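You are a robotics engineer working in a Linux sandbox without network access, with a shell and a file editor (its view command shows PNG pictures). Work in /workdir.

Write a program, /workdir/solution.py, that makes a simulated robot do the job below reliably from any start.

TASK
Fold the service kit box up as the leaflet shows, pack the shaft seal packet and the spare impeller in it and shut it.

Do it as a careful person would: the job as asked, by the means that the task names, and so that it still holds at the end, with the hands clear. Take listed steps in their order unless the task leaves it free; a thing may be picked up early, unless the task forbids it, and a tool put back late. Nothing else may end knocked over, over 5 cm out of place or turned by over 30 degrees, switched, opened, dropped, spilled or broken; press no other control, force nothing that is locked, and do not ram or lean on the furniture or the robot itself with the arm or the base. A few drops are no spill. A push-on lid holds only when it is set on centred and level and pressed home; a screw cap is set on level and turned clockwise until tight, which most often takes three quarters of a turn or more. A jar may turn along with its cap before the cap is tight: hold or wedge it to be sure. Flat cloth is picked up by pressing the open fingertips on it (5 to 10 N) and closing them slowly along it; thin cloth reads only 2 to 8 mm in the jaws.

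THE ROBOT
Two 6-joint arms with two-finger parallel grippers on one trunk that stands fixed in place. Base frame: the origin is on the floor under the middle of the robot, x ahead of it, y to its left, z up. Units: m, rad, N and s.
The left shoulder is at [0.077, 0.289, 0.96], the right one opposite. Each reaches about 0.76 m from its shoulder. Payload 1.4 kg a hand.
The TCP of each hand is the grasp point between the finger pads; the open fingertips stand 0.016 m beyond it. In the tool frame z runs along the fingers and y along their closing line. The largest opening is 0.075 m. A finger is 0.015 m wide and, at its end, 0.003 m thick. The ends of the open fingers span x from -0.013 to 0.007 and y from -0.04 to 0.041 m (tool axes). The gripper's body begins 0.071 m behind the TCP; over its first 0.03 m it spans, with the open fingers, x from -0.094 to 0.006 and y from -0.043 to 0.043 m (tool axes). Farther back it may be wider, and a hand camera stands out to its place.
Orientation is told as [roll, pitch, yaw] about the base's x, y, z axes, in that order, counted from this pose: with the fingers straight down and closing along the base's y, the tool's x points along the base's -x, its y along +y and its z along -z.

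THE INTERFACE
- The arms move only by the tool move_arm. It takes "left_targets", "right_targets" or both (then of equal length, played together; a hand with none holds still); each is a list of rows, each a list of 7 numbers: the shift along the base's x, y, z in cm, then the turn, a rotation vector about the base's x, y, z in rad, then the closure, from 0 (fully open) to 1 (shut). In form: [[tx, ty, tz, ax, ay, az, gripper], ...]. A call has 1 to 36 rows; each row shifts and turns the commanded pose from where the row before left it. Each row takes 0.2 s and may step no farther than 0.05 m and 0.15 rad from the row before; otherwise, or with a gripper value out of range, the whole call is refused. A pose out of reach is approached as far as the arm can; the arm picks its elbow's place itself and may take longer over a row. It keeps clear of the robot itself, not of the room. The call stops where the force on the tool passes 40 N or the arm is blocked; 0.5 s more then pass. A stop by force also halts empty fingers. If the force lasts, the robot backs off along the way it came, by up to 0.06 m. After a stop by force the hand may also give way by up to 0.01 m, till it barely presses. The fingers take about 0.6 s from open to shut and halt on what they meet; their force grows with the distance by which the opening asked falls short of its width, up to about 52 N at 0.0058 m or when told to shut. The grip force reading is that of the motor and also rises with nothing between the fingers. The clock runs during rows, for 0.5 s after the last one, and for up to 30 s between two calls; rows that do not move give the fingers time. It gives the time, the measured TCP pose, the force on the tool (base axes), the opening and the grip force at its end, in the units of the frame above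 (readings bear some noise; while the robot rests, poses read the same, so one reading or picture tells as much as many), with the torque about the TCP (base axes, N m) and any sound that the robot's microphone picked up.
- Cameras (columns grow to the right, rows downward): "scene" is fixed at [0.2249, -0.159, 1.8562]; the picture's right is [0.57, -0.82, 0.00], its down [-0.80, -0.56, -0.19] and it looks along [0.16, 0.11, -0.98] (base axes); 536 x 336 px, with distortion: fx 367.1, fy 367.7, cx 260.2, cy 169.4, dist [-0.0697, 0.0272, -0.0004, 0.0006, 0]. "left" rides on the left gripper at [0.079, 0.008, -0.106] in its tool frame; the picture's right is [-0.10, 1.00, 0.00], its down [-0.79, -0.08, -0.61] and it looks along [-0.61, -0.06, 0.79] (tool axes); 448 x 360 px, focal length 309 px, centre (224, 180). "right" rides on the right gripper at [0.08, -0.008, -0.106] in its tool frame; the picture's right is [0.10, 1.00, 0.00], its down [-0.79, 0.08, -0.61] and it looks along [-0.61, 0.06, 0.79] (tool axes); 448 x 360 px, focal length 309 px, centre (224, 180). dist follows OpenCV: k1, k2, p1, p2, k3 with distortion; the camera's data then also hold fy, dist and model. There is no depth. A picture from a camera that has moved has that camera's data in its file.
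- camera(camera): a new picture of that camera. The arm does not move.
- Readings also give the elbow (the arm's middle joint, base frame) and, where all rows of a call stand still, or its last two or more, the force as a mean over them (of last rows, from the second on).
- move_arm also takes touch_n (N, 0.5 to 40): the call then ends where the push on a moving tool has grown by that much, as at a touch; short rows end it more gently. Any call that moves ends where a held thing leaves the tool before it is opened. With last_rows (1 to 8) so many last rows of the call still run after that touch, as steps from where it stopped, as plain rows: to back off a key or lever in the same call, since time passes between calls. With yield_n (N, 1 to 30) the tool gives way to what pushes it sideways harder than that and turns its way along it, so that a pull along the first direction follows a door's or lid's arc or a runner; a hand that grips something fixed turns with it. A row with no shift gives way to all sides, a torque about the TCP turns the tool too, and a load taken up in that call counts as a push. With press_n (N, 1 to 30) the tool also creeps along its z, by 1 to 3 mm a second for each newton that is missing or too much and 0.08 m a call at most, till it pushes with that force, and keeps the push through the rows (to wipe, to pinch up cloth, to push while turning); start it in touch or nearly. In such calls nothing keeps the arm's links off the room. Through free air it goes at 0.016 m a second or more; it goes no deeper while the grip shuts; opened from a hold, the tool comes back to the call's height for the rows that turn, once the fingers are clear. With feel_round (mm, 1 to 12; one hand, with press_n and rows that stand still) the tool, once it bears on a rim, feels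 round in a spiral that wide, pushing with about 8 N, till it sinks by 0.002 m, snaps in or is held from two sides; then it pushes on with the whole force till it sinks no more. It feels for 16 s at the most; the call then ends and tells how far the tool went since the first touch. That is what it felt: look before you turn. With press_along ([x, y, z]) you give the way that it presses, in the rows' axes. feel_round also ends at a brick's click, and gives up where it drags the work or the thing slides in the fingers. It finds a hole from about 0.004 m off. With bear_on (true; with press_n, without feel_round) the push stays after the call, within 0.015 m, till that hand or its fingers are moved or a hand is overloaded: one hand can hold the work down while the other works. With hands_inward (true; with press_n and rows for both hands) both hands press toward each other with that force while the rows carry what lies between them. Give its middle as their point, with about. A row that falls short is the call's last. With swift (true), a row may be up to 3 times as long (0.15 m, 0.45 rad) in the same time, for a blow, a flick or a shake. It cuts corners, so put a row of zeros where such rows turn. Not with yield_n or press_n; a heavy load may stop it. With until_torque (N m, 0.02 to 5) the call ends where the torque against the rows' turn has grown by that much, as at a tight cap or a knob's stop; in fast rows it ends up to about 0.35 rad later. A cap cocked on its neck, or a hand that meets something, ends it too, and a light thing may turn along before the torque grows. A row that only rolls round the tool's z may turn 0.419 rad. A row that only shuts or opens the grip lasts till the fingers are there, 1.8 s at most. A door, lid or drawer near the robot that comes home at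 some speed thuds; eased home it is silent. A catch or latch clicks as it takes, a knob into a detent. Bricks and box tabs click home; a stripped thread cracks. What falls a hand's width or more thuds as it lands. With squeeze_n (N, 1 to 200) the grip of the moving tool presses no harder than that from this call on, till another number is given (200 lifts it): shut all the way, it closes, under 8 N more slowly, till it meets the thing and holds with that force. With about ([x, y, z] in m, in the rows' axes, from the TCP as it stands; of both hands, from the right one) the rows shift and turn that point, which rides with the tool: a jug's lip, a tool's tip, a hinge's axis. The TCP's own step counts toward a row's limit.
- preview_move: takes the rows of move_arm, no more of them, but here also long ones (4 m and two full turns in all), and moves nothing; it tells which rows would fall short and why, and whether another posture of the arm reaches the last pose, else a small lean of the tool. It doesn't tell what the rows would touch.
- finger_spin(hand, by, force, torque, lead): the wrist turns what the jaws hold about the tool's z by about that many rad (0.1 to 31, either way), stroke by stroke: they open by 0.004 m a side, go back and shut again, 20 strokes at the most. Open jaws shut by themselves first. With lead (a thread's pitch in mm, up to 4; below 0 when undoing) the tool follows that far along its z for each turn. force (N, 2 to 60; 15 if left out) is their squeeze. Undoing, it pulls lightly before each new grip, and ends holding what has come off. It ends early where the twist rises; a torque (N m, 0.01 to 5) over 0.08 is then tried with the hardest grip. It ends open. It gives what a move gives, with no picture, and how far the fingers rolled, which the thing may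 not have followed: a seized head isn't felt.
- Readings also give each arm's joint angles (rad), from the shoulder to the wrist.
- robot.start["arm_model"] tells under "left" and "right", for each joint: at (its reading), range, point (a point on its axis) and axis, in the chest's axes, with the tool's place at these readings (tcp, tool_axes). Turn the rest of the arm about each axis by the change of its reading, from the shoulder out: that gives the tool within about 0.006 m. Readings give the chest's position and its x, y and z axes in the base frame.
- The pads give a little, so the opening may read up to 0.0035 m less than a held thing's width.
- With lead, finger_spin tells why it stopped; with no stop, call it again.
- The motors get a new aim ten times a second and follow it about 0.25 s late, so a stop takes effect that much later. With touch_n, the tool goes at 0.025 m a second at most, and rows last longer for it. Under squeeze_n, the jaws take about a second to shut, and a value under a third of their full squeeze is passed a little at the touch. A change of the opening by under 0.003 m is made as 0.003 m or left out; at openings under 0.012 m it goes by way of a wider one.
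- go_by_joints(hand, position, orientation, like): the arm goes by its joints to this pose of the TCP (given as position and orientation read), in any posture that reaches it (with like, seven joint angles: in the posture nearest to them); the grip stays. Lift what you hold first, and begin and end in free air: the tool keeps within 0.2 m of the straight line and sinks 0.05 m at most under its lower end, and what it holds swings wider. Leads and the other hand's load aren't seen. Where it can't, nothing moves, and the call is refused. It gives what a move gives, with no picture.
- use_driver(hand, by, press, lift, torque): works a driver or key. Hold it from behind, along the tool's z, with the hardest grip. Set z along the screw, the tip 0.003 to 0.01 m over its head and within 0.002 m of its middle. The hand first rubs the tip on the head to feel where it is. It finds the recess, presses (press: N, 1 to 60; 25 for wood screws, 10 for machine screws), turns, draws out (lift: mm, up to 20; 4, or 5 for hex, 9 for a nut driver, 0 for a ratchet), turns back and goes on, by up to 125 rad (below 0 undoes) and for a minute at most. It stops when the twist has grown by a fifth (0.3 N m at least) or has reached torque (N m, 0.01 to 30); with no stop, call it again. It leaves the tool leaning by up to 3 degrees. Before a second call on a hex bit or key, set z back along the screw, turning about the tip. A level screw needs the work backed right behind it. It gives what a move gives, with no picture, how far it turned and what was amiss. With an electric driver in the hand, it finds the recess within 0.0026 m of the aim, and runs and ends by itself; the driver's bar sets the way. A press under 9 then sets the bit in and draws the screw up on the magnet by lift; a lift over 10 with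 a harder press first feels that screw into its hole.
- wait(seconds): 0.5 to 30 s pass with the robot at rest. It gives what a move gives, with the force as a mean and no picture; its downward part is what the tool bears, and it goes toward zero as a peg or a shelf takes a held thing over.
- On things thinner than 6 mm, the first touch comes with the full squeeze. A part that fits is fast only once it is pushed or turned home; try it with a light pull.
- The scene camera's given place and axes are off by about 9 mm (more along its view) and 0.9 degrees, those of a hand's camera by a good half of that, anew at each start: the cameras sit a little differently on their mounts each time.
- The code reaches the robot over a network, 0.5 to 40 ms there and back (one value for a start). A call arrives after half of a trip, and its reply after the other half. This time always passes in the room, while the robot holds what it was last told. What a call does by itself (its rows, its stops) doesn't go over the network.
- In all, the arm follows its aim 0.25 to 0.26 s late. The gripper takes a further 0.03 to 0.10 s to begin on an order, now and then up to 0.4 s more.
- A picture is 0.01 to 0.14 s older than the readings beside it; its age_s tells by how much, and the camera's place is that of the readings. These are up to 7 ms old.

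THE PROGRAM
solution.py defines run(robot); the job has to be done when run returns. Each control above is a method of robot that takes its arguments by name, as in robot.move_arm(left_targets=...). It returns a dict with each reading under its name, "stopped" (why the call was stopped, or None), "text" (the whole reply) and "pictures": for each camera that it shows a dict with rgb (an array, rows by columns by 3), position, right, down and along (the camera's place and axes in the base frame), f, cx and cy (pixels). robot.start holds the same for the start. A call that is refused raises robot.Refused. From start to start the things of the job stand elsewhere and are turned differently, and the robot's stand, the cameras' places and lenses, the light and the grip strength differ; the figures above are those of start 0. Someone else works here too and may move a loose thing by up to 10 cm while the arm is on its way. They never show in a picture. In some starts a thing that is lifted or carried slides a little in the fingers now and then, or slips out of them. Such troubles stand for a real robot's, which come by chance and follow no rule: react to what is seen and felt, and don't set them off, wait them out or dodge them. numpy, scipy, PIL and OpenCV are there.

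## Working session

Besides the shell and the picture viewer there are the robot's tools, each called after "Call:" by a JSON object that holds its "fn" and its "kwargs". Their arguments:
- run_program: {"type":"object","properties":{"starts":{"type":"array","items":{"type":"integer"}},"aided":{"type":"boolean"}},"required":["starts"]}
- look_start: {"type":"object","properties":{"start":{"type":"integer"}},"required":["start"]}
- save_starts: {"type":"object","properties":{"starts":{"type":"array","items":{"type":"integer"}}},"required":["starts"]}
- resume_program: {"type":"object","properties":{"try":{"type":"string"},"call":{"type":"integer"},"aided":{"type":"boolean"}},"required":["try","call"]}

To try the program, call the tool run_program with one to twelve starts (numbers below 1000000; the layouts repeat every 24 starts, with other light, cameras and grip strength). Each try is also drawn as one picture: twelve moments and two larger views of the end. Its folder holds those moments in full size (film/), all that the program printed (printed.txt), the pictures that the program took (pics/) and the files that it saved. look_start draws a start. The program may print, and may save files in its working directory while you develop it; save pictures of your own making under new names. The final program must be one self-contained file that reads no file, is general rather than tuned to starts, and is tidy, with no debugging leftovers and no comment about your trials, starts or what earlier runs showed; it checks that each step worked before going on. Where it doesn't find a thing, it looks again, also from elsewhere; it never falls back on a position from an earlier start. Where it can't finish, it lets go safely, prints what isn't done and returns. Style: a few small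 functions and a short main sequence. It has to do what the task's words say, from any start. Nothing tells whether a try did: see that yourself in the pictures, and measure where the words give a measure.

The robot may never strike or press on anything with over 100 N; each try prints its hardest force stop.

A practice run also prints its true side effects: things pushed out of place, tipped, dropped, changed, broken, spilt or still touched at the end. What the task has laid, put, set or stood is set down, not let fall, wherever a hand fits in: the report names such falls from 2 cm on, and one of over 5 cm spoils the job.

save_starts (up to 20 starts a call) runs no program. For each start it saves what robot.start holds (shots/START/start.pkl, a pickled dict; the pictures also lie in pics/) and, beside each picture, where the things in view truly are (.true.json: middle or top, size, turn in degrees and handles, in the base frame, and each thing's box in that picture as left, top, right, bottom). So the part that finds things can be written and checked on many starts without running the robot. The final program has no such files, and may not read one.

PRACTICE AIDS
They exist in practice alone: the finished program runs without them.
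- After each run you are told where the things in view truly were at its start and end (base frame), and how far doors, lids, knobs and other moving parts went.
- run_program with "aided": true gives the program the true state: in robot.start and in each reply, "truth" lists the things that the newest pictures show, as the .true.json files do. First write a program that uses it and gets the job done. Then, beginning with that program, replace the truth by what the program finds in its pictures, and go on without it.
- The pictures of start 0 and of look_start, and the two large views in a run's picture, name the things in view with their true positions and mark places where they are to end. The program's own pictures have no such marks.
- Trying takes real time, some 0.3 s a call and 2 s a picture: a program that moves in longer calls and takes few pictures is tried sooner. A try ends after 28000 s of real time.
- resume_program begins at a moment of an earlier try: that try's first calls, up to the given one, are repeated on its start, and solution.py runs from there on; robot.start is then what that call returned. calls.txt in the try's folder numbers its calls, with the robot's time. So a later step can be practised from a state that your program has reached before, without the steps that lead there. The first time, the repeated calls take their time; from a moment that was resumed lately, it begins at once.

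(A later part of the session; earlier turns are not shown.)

View /workdir/dev/out/m.png

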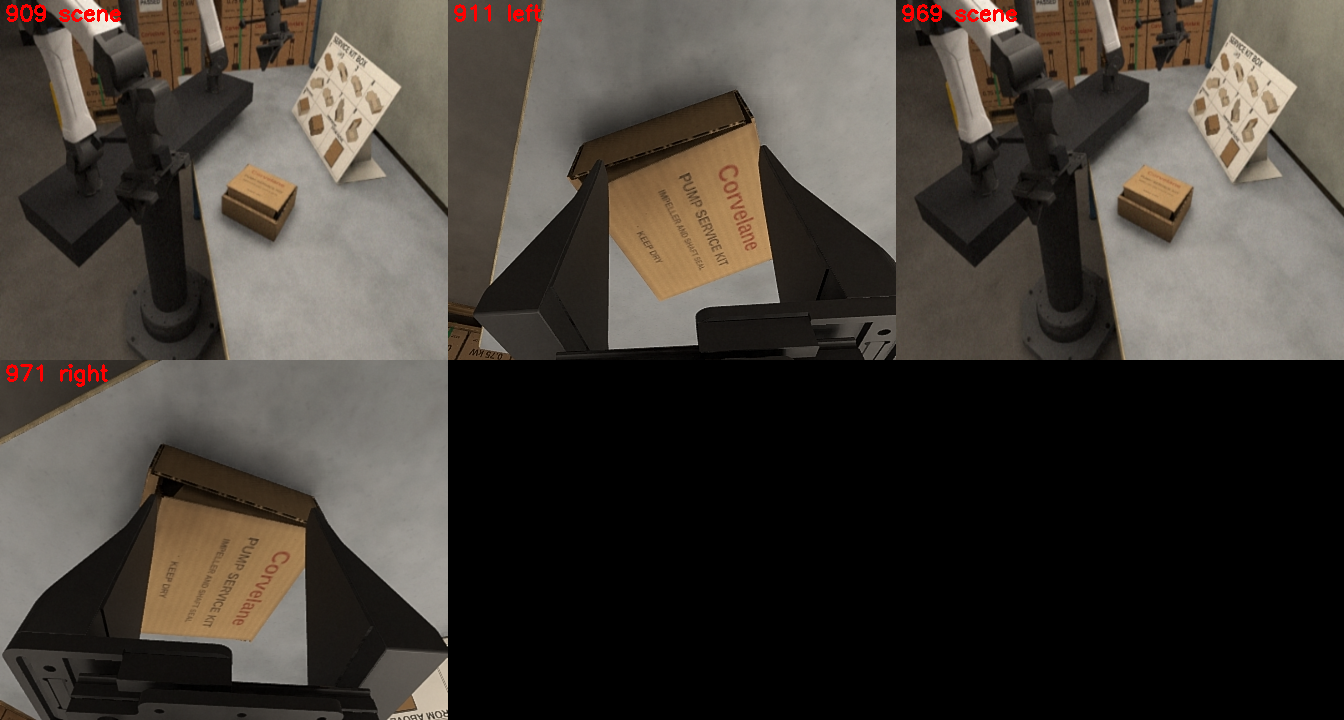

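```bash
cd /workdir; ls dev | head -100; wc -l dev/p*.py | tail -30; cat dev/out/new.txt | tail -70
```

```text
__pycache__
ba21.pkl
build.py
cal21.pkl
ck
ctl.py
dbg.py
devkit.py
dry.py
e1.py
e120.py
e121.py
e122.py
e2.py
e3.py
e4.py
ed.py
exp_over.py
final.py
final_126.py
fit21.pkl
fitbody.py
fitguard.py
fitguard2.py
grid.pkl
grid.py
guardB.pkl
last.sh
lib.py
log.sh
mos.py
mosaic.py
ops.py
out
p1.py
p1_121.py
p1_123.py
p1_124.py
p1b.py
p1b_119.py
p1b_121.py
p1b_123.py
p1b_124.py
p2.py
p2_121.py
p2_123.py
p2_124.py
p3.py
p3_071.py
p3_073.py
p3_119.py
p3_121.py
p3_123.py
p3_124.py
p3_old.py
p3_pinch.py
p3_pump.py
p3_two.py
p4.py
p4_119.py
p4_121.py
p4_123.py
p4_124.py
p5.py
p5_121.py
p5_123.py
p5_124.py
p6.py
p6_119.py
p6_121.py
p6_123.py
p6_124.py
plan.py
press21.pkl
probe_body.pkl
probe_pair.pkl
rect.py
sb.sh
scan.py
scan2.py
sec.sh
snap
sol_055.py
sol_058.py
sol_base.py
sol_full.py
sol_guard.py
sol_hook.py
sol_lid.py
sol_probe.py
t1.py
t10.py
t11.py
t12.py
t13.py
t14.py
t15.py
t16.py
t17.py
t18.py
   244 dev/p2_121.py
   249 dev/p2_123.py
   248 dev/p2_124.py
   712 dev/p3.py
   485 dev/p3_071.py
   531 dev/p3_073.py
   694 dev/p3_119.py
   706 dev/p3_121.py
   710 dev/p3_123.py
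   705 dev/p3_124.py
   237 dev/p3_old.py
   309 dev/p3_pinch.py
   236 dev/p3_pump.py
   280 dev/p3_two.py
   289 dev/p4.py
   249 dev/p4_119.py
   287 dev/p4_121.py
   287 dev/p4_123.py
   289 dev/p4_124.py
   186 dev/p5.py
   186 dev/p5_121.py
   186 dev/p5_123.py
   186 dev/p5_124.py
   251 dev/p6.py
   232 dev/p6_119.py
   231 dev/p6_121.py
   232 dev/p6_123.py
   251 dev/p6_124.py
    73 dev/plan.py
 12953 total
115_start0 [ 99  99  90 100  95  80  85  98  96  94] err [-0.6  3.6  1.1  1.5] chi [1.7 1.9] 5s
115_start14 [99 99 96 95 50 87 95 83 92 96] err [12.2 -6.7  0.9 -0.7] chi [2.7 2.5] 5s
115_start15 [95 82 97 93 96 97 93 94 99 87] err [-1.  -5.7  2.4 -0.2] chi [2.6 3.2] 5s
115_start22 [99 91 97 89 97 87 92 86 79 92] err [11.5 -6.9  1.4 -1. ] chi [4.  3.9] 5s
115_start4 [ 97  78  96   0 100  90  83  88  98  96] err [-1.7 -0.2  1.2  0.2] chi [2.8 3.2] 5s
115_start7 [74 98 80 97 91 98 95 98 96 95] err [ 0.7 -7.4  2.5 -1. ] chi [2.2 3.4] 5s
119_start0 [ 98 100  89 100  97  80  87  98  88  91] err [-0.7  3.7  0.7  1.6] chi [1.8 2. ] 5s
119_start1 [84 82 89 92 96 96 69 88 96 63] err [-4.   1.1  1.3  0.2] chi [2.5 2. ] 5s
119_start10 [83 93 96 97 97 98 89 94 96 83] err [-1.4 -0.3 -0.2 -0.5] chi [2.3 2.5] 5s
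119_start12 [98 94 98 79 93 88 81 92 97 88] err [-2.8  4.   1.6  0.8] chi [3.2 2. ] 5s
119_start13 [100  83  91  93  92  84  89  92  99  89] err [ 6.8 -2.2  2.1 -1. ] chi [2.7 2.4] 5s
119_start16 [94 95 97 92 92 92 89 88 95 82] err [  6.8 -12.7   2.1  -3.1] chi [4.9 4.4] 6s
119_start17 [95 99 94 76 97 96 89 95 92 88] err [-1.5 -5.6  1.1 -0.6] chi [2.4 3. ] 5s
119_start18 [93 94 83 85 76 88 86 79 96 89] err [-2.   3.  -0.6  1.5] chi [2.  2.9] 5s
119_start19 [ 96 100  84  94  93  95  97  83  97  90] err [-3.  -1.4  0.9  0.5] chi [4.1 3.8] 5s
119_start2 [98 94 91 95 99 96 81 87 74 96] err [-5.9  7.2  2.8  0.8] chi [3.6 3.7] 5s
119_start4 [ 97  75  96  44  96  88  86  90 100  96] err [-1.9 -0.7  1.1  0.1] chi [2.8 3.3] 5s
119_start5 [97 93 91 92 94 94 94 96 90 95] err [-1.   1.7 -0.5  0.2] chi [2.6 1.8] 5s
120_start22 [100  89  97  89  95  94  95  68  88  91] err [14.  -3.   2.3 -0.8] chi [3.8 3.6] 5s
120_start28 [ 96  95  93  93  96  95  88  87 100  93] err [ 1.1 -1.7  0.2 -0.1] chi [2.3 2.7] 5s
120_start4 [96 82 96  0 94 88 87 89 98 94] err [-2.  -0.9  1.1  0.1] chi [2.8 3.2] 5s
120_start46 [95 91 92 86 94 97 89 77 91 84] err [13.5 -2.2  2.5 -0.7] chi [3.7 2.7] 5s
120_start52 [93 73 96 68 84 89 93 87 97 84] err [-0.5  0.1  1.4 -0.1] chi [3.2 3.2] 5s
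120_start6 [95 59 96  0 97 91 77 88 98 94] err [-3.6 -3.9  1.8 -0.5] chi [2.5 2.5] 5s
```

```bash
cd /workdir; cat dev/p3.py
```

```text
from p2 import *
from collections import namedtuple
from itertools import product
from scipy.spatial.distance import cdist
HOLD = 18
MOST_GIVE = 118.0
SHUT = 1.0

# ---------------------------------------------------------------- choosing postures

READY = {"left": vec(245, 420, 930), "right": vec(300, -330, 930)}


def rate(rig, name, tips, axes, force, opening=OPEN):
    """How well an arm follows each path (1 is comfortable, below 0 impossible), and where its balls pass.

    The robot's own guards watch the commanded posture, which a press leads far beyond the true one: both count.
    """
    shoulder = rig.arms[name].shoulder
    joints, margin = rig.joints_for(name, tips, axes)
    tcp, R, joint_axes, points = chain(shoulder, joints)
    lever = np.cross(joint_axes, (tcp + R @ TIP)[..., None, :] - points)
    lag = np.sum(lever * (force @ rig.axes.T)[..., None, :], -1) / STIFFNESS
    lag /= np.maximum(np.linalg.norm(np.sum(lever * lag[..., None], -2), axis=-1, keepdims=True) / MOST_GIVE, 1)
    margin = np.min([margin, 0.03 + np.minimum(joints + lag - JOINT_LOW, JOINT_HIGH - joints - lag).min(-1),
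                     5 * (0.25 - np.abs(lag).max(-1))], 0)
    joints = np.concatenate([joints, joints + lag], -2)
    balls = balls_of(shoulder, joints, np.tile(np.broadcast_to(opening, len(force)), 2)[:, None, None])
    camera = balls[..., :margin.shape[-1], 6, 2].min(-1) - TABLE - 45
    worst = np.min([margin.min(-1) / 0.15, rig.room(balls).min(-1) / 20, camera / 20], 0)
    return np.minimum(worst, 1) - 0.1 * np.abs(joints[..., 5]).max(-1), balls


def clearance(points, tips, axes, opening):
    """Distance from a hand in each pose to the nearest of the points."""
    local = np.einsum("...ki,...ij->...kj", points - tips[..., None, :], axes)
    x, y, back = local[..., 0], np.abs(local[..., 1]) - opening / 2, -local[..., 2]
    fingers = np.max([-back, x - 7, (-x - 6 - 1.1 * back) / 1.5, -x - 96, (y - 3 - 0.5 * back) / 1.1, y - 58], 0)
    return np.minimum(fingers, np.linalg.norm(local + TIP - BALLS[6], axis=-1) - 35).min(-1)


def postures(leans, step):
    """Tool axes with the fingers leaning in all directions and the camera on all sides, and their lean."""
    choices = list(product(leans, range(0, 360, step), range(0, 360, step)))
    return np.array([leaning(toward, lean) @ upright(side) for lean, toward, side in choices]), np.array(choices)[:, 0]


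def level_postures(leans, step):
    """Tool axes with both fingertips at one height, and their lean."""
    choices = list(product(leans, range(0, 360, step)))
    return np.array([leaning(side, lean) @ upright(side) for lean, side in choices]), np.abs(choices)[:, 0]


def panel_frame(rig, name, **angles):
    """Rotation and shift of a panel in the box frame, with some creases set to other angles."""
    values = [angles.get(n, rig.belief.angle(n)) for n in NAMES]
    rotations, shifts = fold_up(np.zeros(3), 0, values)[:2]
    return (rotations, shifts) if name is None else (rotations[NAMES.index(name)], shifts[NAMES.index(name)])


def raised_card(rig, *states, skip=None):
    """Outline points of the card that stand above the table, now and in the states to come."""
    points, kept = [], np.array(NAMES)[EDGE_PANEL] != skip
    for angles in ({},) + states:
        rotations, shifts = panel_frame(rig, None, **angles)
        points.append((np.einsum("nij,nj->ni", rotations[EDGE_PANEL], EDGE_POINT) + shifts[EDGE_PANEL])[kept][::3])
    points = np.concatenate(points)
    return np.r_[points[points[:, 2] > 12], [-1000 * Z]]


# ways for one hand to keep the box still: fingertip places, tool axes, costs, the downward force, and the jaws' opening
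Holds = namedtuple("Holds", "tips axes cost press opening")


def pins(rig, places, *states, opening=OPEN):
    """The fingertips press the card down: apart, they keep it from turning too; shut, they need less room."""
    axes, lean = level_postures(range(-36, 37, 12), 15) if opening == OPEN else postures((10, 22, 34), 30)
    tips, axes, lean = np.repeat(places, len(axes), 0), np.tile(axes, (len(places), 1, 1)), np.tile(lean, len(places))
    room = clearance(raised_card(rig, *states), tips, axes, opening)
    return Holds(tips + 6 * np.abs(axes[:, 2, :1]) * Z, axes, lean / 150 + np.maximum(1.5 - room / 6, 0), HOLD, opening)


def grips(rig, panels=("side+", "side-"), press=0, *states):
    """The jaws take a raised side wall or wing from above."""
    tips, axes, cost = [], [], []
    for panel in panels:
        card, flap = raised_card(rig, *states, skip=panel), FLAPS[panel]
        for slide, side, lean in product(np.linspace(-1.2, 1.2, 6) * flap.slides[-1], (90, 270), range(-30, 41, 10)):
            tips.append(flap.crease + slide * Y + (flap.length - 27) * Z)
            axes.append(leaning(side, -lean) @ upright(side))
            cost.append(abs(lean) / 150 + max(2 - clearance(card, tips[-1], axes[-1], 50) / 5, 0))
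    return Holds(np.array(tips), np.array(axes), np.array(cost), press, 0)


def hold_cost(rig, holds):
    """The holds' own costs, and those of pressing where the table does not back the card."""
    spread = holds.opening / 2 * holds.axes[:, :, 1]
    return holds.cost + holds.press / 300 * (rig.overhang(holds.tips + spread) + rig.overhang(holds.tips - spread))


def best_of(scores, places, count):
    """The highest scores in each neighbourhood of places."""
    group = np.unique(np.round(places / 20), axis=0, return_inverse=True)[1].ravel()
    order = np.argsort(-scores)
    return np.concatenate([order[group[order] == g][:count] for g in range(group.max() + 1)])


def gaps(postures, path):
    """For each posture of one arm, the least distance from it to the other arm along a path."""
    distance = cdist(postures.reshape(-1, 3), path.reshape(-1, 3)).reshape(len(postures), len(RADII), -1, len(RADII))
    return (distance.min(2) - RADII - RADII[:, None]).min((1, 2))


def share_out(rig, tips, axes, force, opening, cost, holds):
    """Pick the working hand and one of its paths, and the other hand's hold."""
    best, brace = (-np.inf,), force[1] * [-0.5, -0.5, 0]
    for name in HANDS:
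        work, a = rate(rig, name, tips, axes, force, opening)
        hold, b = rate(rig, other(name), holds.tips[:, None] + [0 * Z, 70 * Z, 0 * Z], np.stack([holds.axes] * 3, 1),
                       np.array([-holds.press * Z, 0 * Z, brace - holds.press * Z]), vec(holds.opening, OPEN, holds.opening))
        work, hold = work - cost, hold - rig.vary(hold_cost(rig, holds))
        shortlist = best_of(hold, holds.tips, 30)
        for i in sorted(best_of(work, tips[:, 1], 20), key=lambda i: -work[i]):
            twist = np.abs(np.cross(tips[i] - holds.tips[shortlist, None], force)[..., 2]).max(-1) * (holds.opening > 0)
            total = work[i] + hold[shortlist] - np.maximum(twist - 75 - 3 * holds.opening, 0) / 200
            j, total = shortlist[total > best[0]], total[total > best[0]]
            if len(j):
                true, led = np.split(a[i], 2)
                gap = np.min([gaps(b[j, 0], true), gaps(b[j, 3], led), gaps(b[j, 5], led[1]) + 8], 0)
                total += np.interp(gap - 4 * min(rig.retries, 4), (-100, 23, 40), (-12.6, -0.3, 0))
                k = total.argmax()
                best = max(best, (total[k], name, i, j[k]))
    print("share", round(best[0], 2), end=" ")
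    return best[1:]


# ---------------------------------------------------------------- holding and moving the box

def lift_off(rig, name):
    """Let go and raise the hand."""
    arm = rig.arms[name]
    if arm.width == 0:
        rig.to(name, force=0 * Z)
        rig.jaws(name, min(arm.opening + 30, OPEN))
        rig.play(may_slip=True)
    rig.to(name, force=0 * Z)
    arm.point = TIP
    p = rig.at(name, commanded=True)[0]
    rig.to(name, p + max(np.clip(150 - p[2], 0, 30), 90 - p[2]) * Z, speed=100)


def withdraw(rig, *names):
    """Take the hands to their own sides."""
    for name in names:
        if np.linalg.norm(rig.arms[name].pose()[0] - READY[name]) > 25:
            lift_off(rig, name)
            rig.travel(name, rig.local(READY[name]), rig.axes.T @ leaning(0, 15) @ upright(180), width=OPEN)
            rig.play(may_slip=True)
        if name in rig.adrift:
            rig.resync(name)


def hover(rig, name, tip, axes, width=OPEN):
    rig.arms[name].point = TIP
    rig.travel(name, tip, axes, width)
    rig.stay(name)
    rig.play()


def peer(rig, place, distance, sides, hands=HANDS):
    """Hover near a place, with a camera on one of its sides and turned toward it. Returns the hand."""
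    choices = list(product(sides, (0, 12, 24)))
    tips = np.array([place + distance * heading(side) for side, _ in choices])
    axes = np.array([leaning(side, -lean) @ upright(side) for side, lean in choices])
    scores = []
    for name in hands:
        score, balls = rate(rig, name, tips[:, None], axes[:, None], np.zeros((1, 3)))
        gap = gaps(balls[:, 0], rig.arms[other(name)].balls())
        scores.append(score + np.minimum(gap / 10 - 3, 0) - np.array(choices)[:, 1] / 100)
    hand, i = np.unravel_index(rig.vary(np.array(scores)).argmax(), np.shape(scores))
    print("peer", hands[hand], round(scores[hand][i], 2), np.array(choices[i]))
    hover(rig, hands[hand], tips[i], axes[i])
    return hands[hand]


def approach(rig, name, tip, axes):
    """Hover at a place in the box frame and see exactly where the box is, from elsewhere if need be."""
    origin, inward = rig.origin, (rig.local(rig.arms[name].shoulder) - tip) * [1, 1, 0]
    for view in range(3):
        if view < 2:
            hover(rig, name, tip + view * (70 * Z + max(1 - 440 / np.linalg.norm(inward), 0) * inward), axes)
        else:
            peer(rig, vec(0, 30, 170), 60, range(0, 360, 30), (name,))
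        if rig.look(name) > 0.55:
            break
    else:
        raise Stuck("the box's outline is not to be seen")
    if np.linalg.norm(rig.origin - origin) > 35:
        raise Stuck("the box is not where it was")
    if view:
        hover(rig, name, tip, axes)


def take_hold(rig, name, holds, j):
    place = holds.tips[j]
    approach(rig, name, place + 80 * Z, holds.axes[j])
    if holds.opening == 0:
        rig.to(name, place + 45 * Z, width=50, speed=100)
        rig.to(name, place)
        rig.play()
        if not nip(rig, name, 25):
            raise Stuck("a wall was missed")
    else:
        rig.jaws(name, holds.opening)
        rig.to(name, place + 14 * Z, speed=100)
        rig.to(name, place, speed=25)
    rig.to(name, force=-min(holds.press, MOST_GIVE / rig.arms[name].give(Z)) * Z)
    rig.play()
    rig.debug("hold", name)


def find_box_again(rig):
    belief = rig.belief
    place, yaw, agrees = rig.overview("scene").find_box(belief.origin, belief.x[3] + np.arange(-40, 41, 2), belief.angles, 160)
    print("again", place, yaw, round(agrees, 2))
    if agrees > 0.7 and np.linalg.norm((vec(*place[:2], yaw) - belief.pose) / POSE_SCALE) > 2:
        belief.place_box(place, yaw)
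        rig.use_box_frame()
    belief.loosen(6, 2)


def way_to(rig, pose):
    """The shift in the box frame and the turn that lead to a pose."""
    return rig.local(vec(*pose[:2], rig.origin[2])), pose[2] - rig.belief.x[3]


def slide_box(rig, pose, holds):
    """Take the box by a wall and slide it over the table to a pose, or as far toward it as one hand can go."""
    stages, best = [(0, 70), (0, 0), (0.5, 0), (1, 0), (1, 70)], (-np.inf,)
    for share, name in product((1, 0.7, 0.5, 0.3), HANDS):
        shift, twist = (share * part for part in way_to(rig, pose))
        tips = np.stack([holds.tips @ turn(Z, u * twist).T + u * shift + up * Z for u, up in stages], 1)
        axes = np.stack([turn(Z, u * twist) @ holds.axes for u, _ in stages], 1)
        score = rate(rig, name, tips, axes, np.zeros((5, 3)))[0] - rig.vary(holds.cost) + share / 2
        if score.max() > best[0]:
            best = score.max(), name, score.argmax(), shift, twist, tips
    _, name, j, shift, twist, tips = best
    print("slide", name, round(best[0], 2), holds.tips[j], shift, round(twist))
    take_hold(rig, name, holds, j)
    p0, R0 = rig.at(name)
    count = int(max(np.linalg.norm(tips[j, 3] - tips[j, 1]) / 10, abs(twist) / 3)) + 1
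    for u in np.arange(1, count + 1) / count:
        T = turn(Z, u * twist)
        rig.to(name, T @ holds.tips[j] + u * shift + 2 * Z, T @ holds.axes[j])
    rig.stay(name)
    rig.play()
    rig.debug("slid", name)
    p1, R1 = rig.at(name)
    turned = logm(R1 @ R0.T)[2] / DEG
    rig.belief.x[:2] += (rig.axes @ (p1 - turn(Z, turned) @ p0))[:2]
    rig.belief.x[3] += turned
    rig.belief.loosen(8, 4)
    rig.use_box_frame()
    lift_off(rig, name)
    rig.to(name, rig.at(name, commanded=True)[0] + 25 * Z, width=OPEN)
    rig.stay(name, 3)
    rig.play()
    rig.look(name)
    withdraw(rig, name)


DRAG_PLACES = np.array([[x, y, CARD] for x in (-60, 0, 60) for y in (-160, -105, -50, 0, 50, 105, 160, 240)]
                       + [[x, y, CARD] for x in (-112, 112) for y in (-50, 0, 50)])


def drag_blank(rig, pose, press=9):
    """Slide and turn the flat blank under the fingertips of both hands."""
    shift, twist = way_to(rig, pose)

    def moved(places, u):
        return places @ turn(Z, u * twist).T + u * shift

    stages = [(0, 70), (0, 0), (0.5, 0), (1, 0), (1, 70)]
    axes, lean = postures((5, 15, 25), 45)
    tips = np.stack([moved(DRAG_PLACES, u) + up * Z for u, up in stages], 1)
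    force = np.array([-press * Z * (up == 0) for _, up in stages])
    scores, balls, picks = [], [], []
    for name in HANDS:
        score, passed = rate(rig, name, np.repeat(tips[:, None], len(axes), 1),
                             np.broadcast_to(axes[:, None], (len(tips), len(axes), 5, 3, 3)), force, 0)
        picks.append((score - lean / 100).argmax(1))
        scores.append(rig.vary((score - lean / 100).max(1)) - rig.overhang(tips).max(1) / 8)
        balls.append(passed[np.arange(len(tips)), picks[-1]])
    gap = (np.linalg.norm(balls[0][:, None, :, :, None] - balls[1][:, :, None], axis=-1) - RADII - RADII[:, None]).min((2, 3, 4))
    total = (scores[0][:, None] + scores[1] + np.minimum(gap / 12 - 3, 0)
             + np.minimum(cdist(DRAG_PLACES, DRAG_PLACES) / 300, 1))
    pair = np.unravel_index(total.argmax(), total.shape)
    print("drag", total[pair], DRAG_PLACES[list(pair)].ravel(), gap[pair])
    places = dict(zip(HANDS, DRAG_PLACES[list(pair)]))
    for name, i, pick in zip(HANDS, pair, picks):
        approach(rig, name, places[name] + 70 * Z, axes[pick[i]])
    for name, place in places.items():
        rig.to(name, place + 14 * Z, width=1)
        rig.to(name, place, speed=25)
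        rig.to(name, force=-press * Z)
    rig.play()
    before = np.array([rig.at(name)[0] for name in HANDS])
    count = int(max(np.linalg.norm(moved(p, 1) - p) for p in before) / 10) + 1
    for u in np.arange(1, count + 1) / count:
        for name, place in zip(HANDS, before):
            drag = 0.35 * press * unit(moved(place, u + 0.01) - moved(place, u) + 1e-9)
< truncated lines 312-398 >
...] * repeats for route in routes.values()))):
        for name, s in zip(routes, stations):
            rig.arms[name].point = s.point
            rig.to(name, s.place, s.axes, s.force + more[name], s.opening, speed=40)
            rig.stay(name)
        rig.play(may_slip=True)
        for name, s in zip(routes, stations):
            error = (s.place - rig.at(name)[0]) * (k > 0)
            more[name] += error / vec(11, 11, 8) if s.normal is None else error @ s.normal * s.normal / 10
            more[name] *= min(1, 3 / max(np.linalg.norm(more[name]), 1e-6))
            rig.debug(f"swept {s.place} {more[name]}", name)
    rig.stay(name, rows_held)
    rig.play()
    rig.debug("held", name)


def slack_start(stations):
    return [stations[0]._replace(force=0 * Z)] + stations[1:]


def back_off(rig, name, stations):
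    for s in stations[::-1]:
        rig.arms[name].point = s.point
        rig.to(name, s.place, s.axes, 0 * Z, s.opening)


def set_after(held):
    """The angle to which a crease springs back."""
    return 0.635 * held - 6


def jaws_across(out, side, lean, tilt):
    """Tool axes with the jaws closing across a crease; the fingers lean along it and tilt toward the free edge."""
    along = np.cross(out, Z)
    return turn(along, tilt) @ turn(out, lean) @ upright(bearing(along) + side)


def finger(out, axes, opening):
    """The fingertip that lies farther along `out`, in the tool frame."""
    return TIP + np.sign(out @ axes[:, 1]) * opening / 2 * Y


# a point on its crease, the direction to its free edge, its length, the force that bends it there, places along it,
# and the angle at which it rests
Flap = namedtuple("Flap", "crease out length bend slides rest", defaults=[0])
FLAPS = {"flap": Flap(FLAP * Y, Y, 44.7, 4.2, (-35, 0, 35)), "front": Flap(-END * Y, -Y, 109.2, 2.3, (-12, 0, 12))}
for _m, _tag in ((1, "+"), (-1, "-")):
    FLAPS["side" + _tag] = Flap(_m * SIDE * X, _m * X, 53.5, 3.7, (-40, -20, 0, 20, 40))
    FLAPS["wing" + _tag] = Flap(_m * WING * X + 215 * Y, _m * X, 45.5, 4.2, (-20, -8, 4))
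EDGE_PUSH, CARRIED = 8.3, 0.72


def hook_choices(flap):
    """Places along the crease, sides for the camera, leans and tilts, with their costs."""
    choices = list(product(flap.slides, (0, 180), range(-24, 25, 6), (-8, -18, -28)))
    return choices, [(lean / 35) ** 2 + abs(slide) / 300 + tilt / 100 for slide, _, lean, tilt in choices]


def hook_route(flap, angles, slide, side, lean, tilt):
    """The outer finger at the flat flap's edge, and then behind the flap at each of the angles."""
    crease, out, length, bend, _, rest = flap
    crease = crease + slide * np.abs(np.cross(out, Z)) + 6 * abs(np.sin(lean * DEG)) * Z
    axes = jaws_across(out, side, lean, -7)
    stations = [Station(crease + length * out, axes, OPEN, finger(out, axes, OPEN), -out, -3 * Z - EDGE_PUSH * out)]
    for angle in angles:
        now, opening = np.interp(angle, (70, 125), (-7, tilt)), np.interp(angle, (60, 100), (OPEN, 26))
        T, axes = turn(np.cross(out, Z), angle), jaws_across(out, side, lean, now)
        overlap = np.interp(angle, (35, 55, 85, 100, 135), (11, 8, 13, 13, 9))
        place = T @ (length * out - CARD / 2 * Z - overlap * turn(np.cross(out, Z), max(90 - angle + now, 0)) @ out)
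        place[2] = max(2, place[2] + CARD / 2)
        push = bend * np.clip((angle - rest) / (0.575 * rest + 10), 0, 1)
        stations.append(Station(crease + place, axes, opening, finger(out, axes, opening), T @ Z if angle < 50 else None,
                                push * T @ (Z - np.interp(angle, (35, 70), (1, 0)) * out)))
    return stations


def lift_edge(rig, name, flap, edge, axes, effort):
    """Press a finger's pad against a flat flap's edge and carry the edge up by friction.

    Returns how far from the crease the finger ends: one that has slipped over the edge is much nearer.
    """
    holder, out = other(name), flap.out
    held, press = rig.arms[holder].force @ rig.axes, effort * min(EDGE_PUSH, 3.2 * flap.bend)
    rig.to(name, edge + 9 * out + 16 * Z, axes, speed=100)
    rig.stay(name)
    rig.to(name, edge + 9 * out, speed=25)
    rig.to(name, force=-4 * Z)
    rig.to(name, edge, force=-4 * Z - 6 * out, speed=15)
    rig.to(holder, force=held + 2 * out)
    rig.stay(name, 2)
    rig.play()
    rig.debug("at edge", name)
    crease = rig.at(name)[0] * [1, 1, 0] + edge[2] * Z - flap.length * out
    rig.to(name, force=-2 * Z - press * out)
    rig.to(holder, force=held + (press - 4.5) * out)
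    for angle in np.r_[0:18:2, 18:40:3]:
        T = turn(np.cross(out, Z), angle)
        rig.to(name, crease + flap.length * T @ out, force=T @ (flap.bend * min(0.08 + angle / 16.5, 1) * Z - press * out))
    rig.stay(name, 2)
    rig.play()
    along, short = (rig.at(name)[0] - crease) @ T @ np.stack([out, -Z], 1)
    rig.debug(f"lifted {along:.0f} {short:.0f}", name)
    if along > CARRIED * flap.length:
        if short > 10:
            rig.to(name, force=rig.arms[name].force @ rig.axes + min((short - 5) / 9, 1.3) * T @ Z)
            rig.play()
        rig.call("wait", seconds=2.5)
        rig.debug("dwelt", name)
    rig.to(name, force=np.zeros(3))
    rig.to(holder, force=held)
    rig.to(name, crease + (flap.length + 12) * out + 38 * Z)
    return along


def lift_flap(rig, name, flap, choice):
    """Raise a flap's edge far enough for a finger to get behind it, and put the finger there."""
    edge, = hook_route(flap, (), *choice)
    rig.arms[name].point = edge.point
    if flap.rest > 8:
        rig.to(name, edge.place + 12 * flap.out + 75 * Z)
    else:
        _, side, lean, _ = choice
        for tilt, share, effort in ((-7, 0, 1.04), (-4, 0, 1.11), (-8, 1, 1.11), (-5, 1, 1.16), (-10, 0, 1.2)):
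            axes = jaws_across(flap.out, side, lean - 6 * share * np.sign(lean), tilt)
            along = lift_edge(rig, name, flap, edge.place, axes, effort)
            if along > min(CARRIED * flap.length, flap.length - 26):
                break
        if along <= CARRIED * flap.length:
            raise Stuck("a flap could not be lifted")
    rig.to(name, edge.place + 12 * flap.out + 2 * Z, edge.axes)
    rig.play()
    rig.debug("released", name)


def bear_down(rig, name, station, depth):
    """Press ever harder till the finger has sunk by the given depth, and hold it there."""
    way = unit(station.force / np.linalg.norm(station.force) - Z)
    rig.to(name, force=8 * way)
    rig.stay(name, 3)
    rig.play()
    start, force, sunk = rig.at(name)[0], 8, 0
    for _ in range(25):
        force = np.clip(force + np.clip((depth - sunk) / 4, -1, 1.5), 8, 20)
        rig.to(name, start + sunk * unit(station.force), force=force * way)
        rig.stay(name)
        rig.play()
        sunk = (rig.at(name)[0] - start) @ unit(station.force)
        rig.debug(f"bear {force:.1f} {sunk:.1f}", name)
        if sunk > depth - 1:
            break
    rig.to(name, force=(force - 3) * way)
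    rig.stay(name, 15)
    rig.play()
    rig.debug("held", name)


def fold_flap(rig, panel, holds, over, least):
    """Lift a flap's edge, hook the finger behind it, carry it past upright and hold it till the crease has set."""
    children = [child for child in NAMES if PANELS[child][0] == panel]
    if rig.retries:
        for child in children:
            rig.belief.expect(child, rig.belief.angle(child), 18)
        if review(rig, panel) > least + 2:
            return
    flap = FLAPS[panel]._replace(rest=max(rig.belief.angle(panel), 0))
    choices, cost = hook_choices(flap)
    name, choice = team_up(rig, choices, lambda *c: hook_route(flap, (60, min(100, over), over), *c), cost, holds)
    lift_flap(rig, name, flap, choice)
    for child in children:
        rig.belief.expect(child, -28 if "ear" in child else 24, 10)
    if panel.startswith(("side", "wing")):
        stations = hook_route(flap, np.linspace(15, 138, 13), *choice)[1:]
        sweep(rig, {name: slack_start(stations)}, 0)
        bear_down(rig, name, stations[-1], (10.5 if "side" in panel else 5) + 4 * (flap.rest > 70))
    else:
        flap = flap._replace(length=min(flap.length, 97))
        stations = hook_route(flap, np.arange(over, 10, -11)[::-1], *choice)[1:]
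        sweep(rig, {name: slack_start(stations)})
    back_off(rig, name, stations[5:])
    inspect(rig, name, panel, set_after(over), least)


BASE_PLACES = np.array([[x, y, CARD] for x in range(-40, 41, 20) for y in range(-60, 61, 20)])
LID_PLACES = np.array([[x, y, CARD] for x in range(-60, 61, 20) for y in (165, 185, 205, 220, 235)])
WING_HOLDS = np.array([[x, y, CARD] for x in (10, -10, -30) for y in (197, 215, 233)])


def nip(rig, name, squeeze=20):
    """Shut the jaws and tell whether they hold a single sheet of card."""
    rig.jaws(name, 0)
    rig.play(squeeze_n=squeeze)
    rig.debug("nipped", name)
    return 1 < rig.arms[name].opening < 4.5


def fold_ear(rig, m, n, holds):
    """Take an ear by its upper edge, swing it in past square and hold it till its crease has set."""
    wall, panel = "side" + "+-"[m < 0], ("front" if n < 0 else "back") + " ear" + "+-"[m < 0]

    def route(side, lean, early, count=5):
        # with the camera ahead, a leaning finger has to keep its back off the side wall
        stations, spot = [], vec(126, EAR + 37, CARD / 2) + max(lean, 0) * (side == 0) * vec(0.2, 0.35, 0)
        for k, angle in enumerate(np.linspace(rig.belief.angle(panel) + early, 148, count)):
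            R, t = panel_frame(rig, panel, **{panel: angle, wall: min(rig.belief.angle(wall), 88)})
            toward = bearing(n * R[:, 1])
            stations.append(Station(R @ (spot * [m, n, 1]) + t, leaning(toward, lean) @ upright(toward + side),
                                    0 if k else 60, TIP, None, 0 * Z))
        return stations

    if rig.retries and review(rig, panel) > 85:
        return
    choices = [choice for choice in product((0, 180), range(-24, 25, 6), (8, 22)) if choice[0] or choice[1] <= 12]
    name, choice = team_up(rig, choices, route, [(lean / 40) ** 2 + early / 200 for _, lean, early in choices], holds)
    first, *stations = route(*choice, 18)
    rig.to(name, first.place + 25 * Z, first.axes, width=66)
    rig.to(name, first.place)
    rig.play()
    if not nip(rig, name):
        raise Stuck("the " + panel + " was missed")
    for s in stations:
        rig.to(name, s.place, s.axes, 0.7 * Z)
    sweep(rig, {name: [stations[-1]._replace(force=0.7 * Z)] * 3}, 30)
    back_off(rig, name, stations[11:])
    inspect(rig, name, panel, set_after(148), 82)


FRONT_HOLDS = np.array([[x, y, CARD] for x in (-25, 0, 25) for y in (15, 30, 45, 55)])
# the angles of the front wall, its top and its inner wall; how far along that one finger pushes; how hard ahead and down
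STAND_UP = [(22, 0, 0, 48, 0, 0), (28, 0, 0, 22, 0.2, 0), (36, 0, 0, 0, 1, 0), (48, 0, 0, -14, 2.2, -0.3),
            (62, 0, 0, -21, 3.4, 0), (77, 0, 0, -22, 4, 0.5), (90, 0, 0, -22, 4.2, 1)]
LAY_OVER = [(40, 10, 0, 38, 0, 0), (52, 10, 0, 32, 0, 0), (64, 12, 0, 28, 0.6, 0), (76, 15, 0, 26, 1.4, 0),
            (88, 20, 2, 26, 2.2, 0.5), (90, 32, 5, 26, 2.6, 2), (90, 46, 7, 26, 2.6, 3), (90, 60, 8, 26, 2.6, 4),
            (90, 74, 9, 26, 2.6, 4)]
# the same, and how far the other finger stands off the upright wall
ROLL_IN = [(90, 78, 9, 26, 2.5, 3, 13), (90, 80, 9, 26, 4.5, 3, 6), (90, 82, 9, 26, 5.5, 3, 0), (90, 84, 9, 26, 5.5, 3, 0),
           (90, 88, 10, 26, 5, 4.5, 0), (90, 90, 14, 28, 4, 5.5, 0), (90, 90, 22, 30, 3, 6, 0), (90, 90, 32, 32, 2, 6, 0),
           (90, 90, 42, 35, 1, 5.5, 0), (90, 90, 50, 39, 0, 5, 0), (90, 90, 57, 43, 0, 4, 0), (90, 90, 62, 46, 0, 3, 0)]


def click_tabs(rig, name):
    """Pinch the rolled wall flat, wring the eased jaws down it till its tabs click, and press its top level."""
    arm = rig.arms[name]
    for squeeze in (15, 35, 45, 55):
        if arm.opening > 10:
            rig.jaws(name, 0)
            rig.stay(name, 5)
            rig.play(may_slip=True, squeeze_n=squeeze)
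            rig.debug("pinched", name)
    if arm.opening > 10:
        raise Stuck("the inner wall does not go down")
    arm.point, arm.aim, flat = TIP, arm.joints, arm.opening
    wall, axes = rig.at(name)[0] * [1, 1, 0], rig.at(name)[1]

    def pinch(width):
        rig.to(name, force=0 * Z)
        rig.jaws(name, 13)
        rig.to(name, wall + 16 * Z, axes, force=2 * Z)
        rig.play(may_slip=True, squeeze_n=200)
        rig.jaws(name, width)
        rig.stay(name, 4)
        rig.play(may_slip=True)
        rig.debug("eased", name)

    for ease in (0.8, 1.1, 0.6, 0.8, 1.4, 0.4):
        if rig.clicks < 2:
            pinch(flat + ease)
            rig.to(name, force=-15 * Z)
            for twist in (7, -7, 7, 0):
                rig.to(name, R=turn(Y, twist) @ axes)
            rig.play(may_slip=True)
            rig.debug("slid", name)
            pinch(flat - 1)
    rig.to(name, force=0 * Z)
    rig.jaws(name, 26)
    rig.play(may_slip=True, squeeze_n=30)
    rig.to(name, wall + 72 * Z)
    rig.jaws(name, 2)
    rig.to(name, wall + 57 * Z + Y, speed=25)
    rig.to(name, force=-16 * Z)
    rig.stay(name, 15)
    rig.play()
    rig.debug("topped", name)
    if rig.clicks < 2:
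        raise Stuck("the tabs did not click")


def on_inner_wall(rig, slide, side, lean, front, top, inner, radius, ahead, down, clear=np.inf):
    """The back of one finger on the inner wall, with the other finger before the front wall."""
    R, t = panel_frame(rig, "inner", front=front, top=top, inner=inner)
    place, normal = R @ vec(slide, -136.5 - radius, 0) + t, R[:, 2]
    axes = jaws_across(-Y, side, lean, np.interp(top + inner, (90, 140), (-20, 0)))
    opening = np.clip(place[1] + END + 6 + clear, 0, 60)
    back = np.array([[0, 0, 0], [0, 3, 0], [0, 7.5, -13]]) * [1, np.sign(axes[1, 1]), 1] @ axes.T
    return Station(place - (back @ normal).max() * normal, axes, opening, finger(Y, axes, opening), None, vec(0, ahead, -down))


def roll_front(rig, holds):
    """Push the front wall upright, roll its inner wall over the ears and squeeze the two together till the tabs click."""
    def route(slide, side, lean, steps=(STAND_UP[0], STAND_UP[-1], LAY_OVER[4], ROLL_IN[4], ROLL_IN[-1])):
        return [on_inner_wall(rig, slide, side, lean, *step) for step in steps]

    choices = list(product((-15, 0, 15), (0, 180), range(-24, 25, 6)))
    name, choice = team_up(rig, choices, route, [(lean / 35) ** 2 + abs(slide) / 300 for slide, _, lean in choices], holds)
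    rig.jaws(name, 60)
    rig.to(other(name), force=rig.arms[other(name)].force @ rig.axes - 2 * Y)
    sweep(rig, {name: route(*choice, STAND_UP)}, 12)
    back_off(rig, name, route(*choice, STAND_UP[1:]))
    sweep(rig, {name: route(*choice, LAY_OVER)}, 0, 0)
    sweep(rig, {name: route(*choice, ROLL_IN)}, 2)
    for panel in ("top", "inner"):
        rig.belief.expect(panel, 90, 20)
    rig.belief.expect("front", 90, 5)
    click_tabs(rig, name)
    withdraw(rig, name, other(name))
```

```bash
cd /workdir; sed -n 308,402p dev/p3.py
```

```text
    count = int(max(np.linalg.norm(moved(p, 1) - p) for p in before) / 10) + 1
    for u in np.arange(1, count + 1) / count:
        for name, place in zip(HANDS, before):
            drag = 0.35 * press * unit(moved(place, u + 0.01) - moved(place, u) + 1e-9)
            rig.to(name, moved(place, u), force=drag - press * Z, speed=200)
    for name in HANDS:
        rig.stay(name, 2)
    rig.play()
    after = np.array([rig.at(name)[0] for name in HANDS])
    rig.debug(f"dragged {(after - moved(before, 1)).ravel()}")
    for name in HANDS:
        rig.to(name, force=-press * Z)
        rig.to(name, force=np.zeros(3))
        rig.to(name, rig.at(name, commanded=True)[0] + 70 * Z, speed=100)
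        rig.to(name, width=OPEN)
        rig.stay(name, 4)
    rig.play()
    turned = bearing((after[0] - after[1]) @ turn(Z, bearing(before[0] - before[1])))
    rig.belief.place_box(rig.origin + rig.axes @ (after - before @ turn(Z, turned).T).mean(0), rig.belief.x[3] + turned)
    for name in HANDS:
        rig.look(name)
    withdraw(rig, *HANDS)


# ---------------------------------------------------------------- folding

# where a point of the hand is to be, the tool axes, the jaws' opening, that point, the way it pushes, and its force
Station = namedtuple("Station", "place axes opening point normal force")


def team_up(rig, choices, route, cost, holds):
    """Hold the box with one hand and bring the other over the start of the best route. Returns hand and choice."""
    def above(station):
        return station._replace(place=station.place * [1, 1, 0] + max(80, station.place[2] + 40) * Z, opening=OPEN, force=0 * Z)

    routes = [[above(r[0]), *r, above(r[-2])] for r in (route(*choice) for choice in choices)]
    tips = np.array([[s.place + s.axes @ (TIP - s.point) for s in r] for r in routes])
    axes = np.array([[s.axes for s in r] for r in routes])
    name, i, j = share_out(rig, tips, axes, np.array([s.force for s in routes[0]]),
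                           np.array([s.opening for s in routes[0]]), rig.vary(cost), holds)
    print(name, choices[i], "hold", holds.tips[j], holds.axes[j, :, 2] * 10, holds.axes[j, :, 0] * 10)
    take_hold(rig, other(name), holds, j)
    rig.belief.loosen(2, 1.5)
    approach(rig, name, tips[i, 0], axes[i, 0])
    rig.vantage = tips[i, -1], axes[i, -1]
    return name, choices[i]


def measure(rig, name, panel):
    """Read a crease's angle in this hand's picture."""
    picture = rig.picture(name)
    rig.belief.loosen(3, 1)
    rig.belief.expect(panel, rig.overview(name, picture).find_angle(rig.belief, panel), 6)
    print("coarse", rig.belief.angle(panel), end=" ")
    rig.look(name, picture)
    print("measure", panel, round(rig.belief.angle(panel)))


def inspect(rig, name, panel, expected, least):
    """Check a crease from above the finished work, and withdraw both hands."""
    rig.belief.expect(panel, expected, 6)
    lift_off(rig, name)
    hover(rig, name, *rig.vantage)
    measure(rig, name, panel)
    withdraw(rig, name, other(name))
    if rig.belief.angle(panel) < least:
        raise Stuck(f"the {panel} does not stay folded")


def review(rig, panel):
    """Look along a crease and return its angle."""
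    R, t = panel_frame(rig, panel)
    _, _, axis, outline = PANELS[panel]
    middle, axis = R @ vec(*np.mean(outline, 0), 0) + t, R @ axis
    above = middle * [1, 1, 0] + 140 * Z
    if abs(axis[2]) > 0.7:
        name = peer(rig, above, 0, range(0, 360, 30))
    else:
        name = peer(rig, above, 125, bearing(axis) + vec(-15, 0, 15, 165, 180, 195))
    measure(rig, name, panel)
    withdraw(rig, name, other(name))
    return rig.belief.angle(panel)


def sweep(rig, routes, rows_held=15, repeats=2):
    """Lead each hand through its stations.

    A soft arm only keeps to its path if it is led by the card's resistance, so that push is corrected on the way.
    """
    more = {name: np.zeros(3) for name in routes}
    for k, stations in enumerate(zip(*(route + route[-1:] * repeats for route in routes.values()))):
        for name, s in zip(routes, stations):
            rig.arms[name].point = s.point
            rig.to(name, s.place, s.axes, s.force + more[name], s.opening, speed=40)
            rig.stay(name)
```

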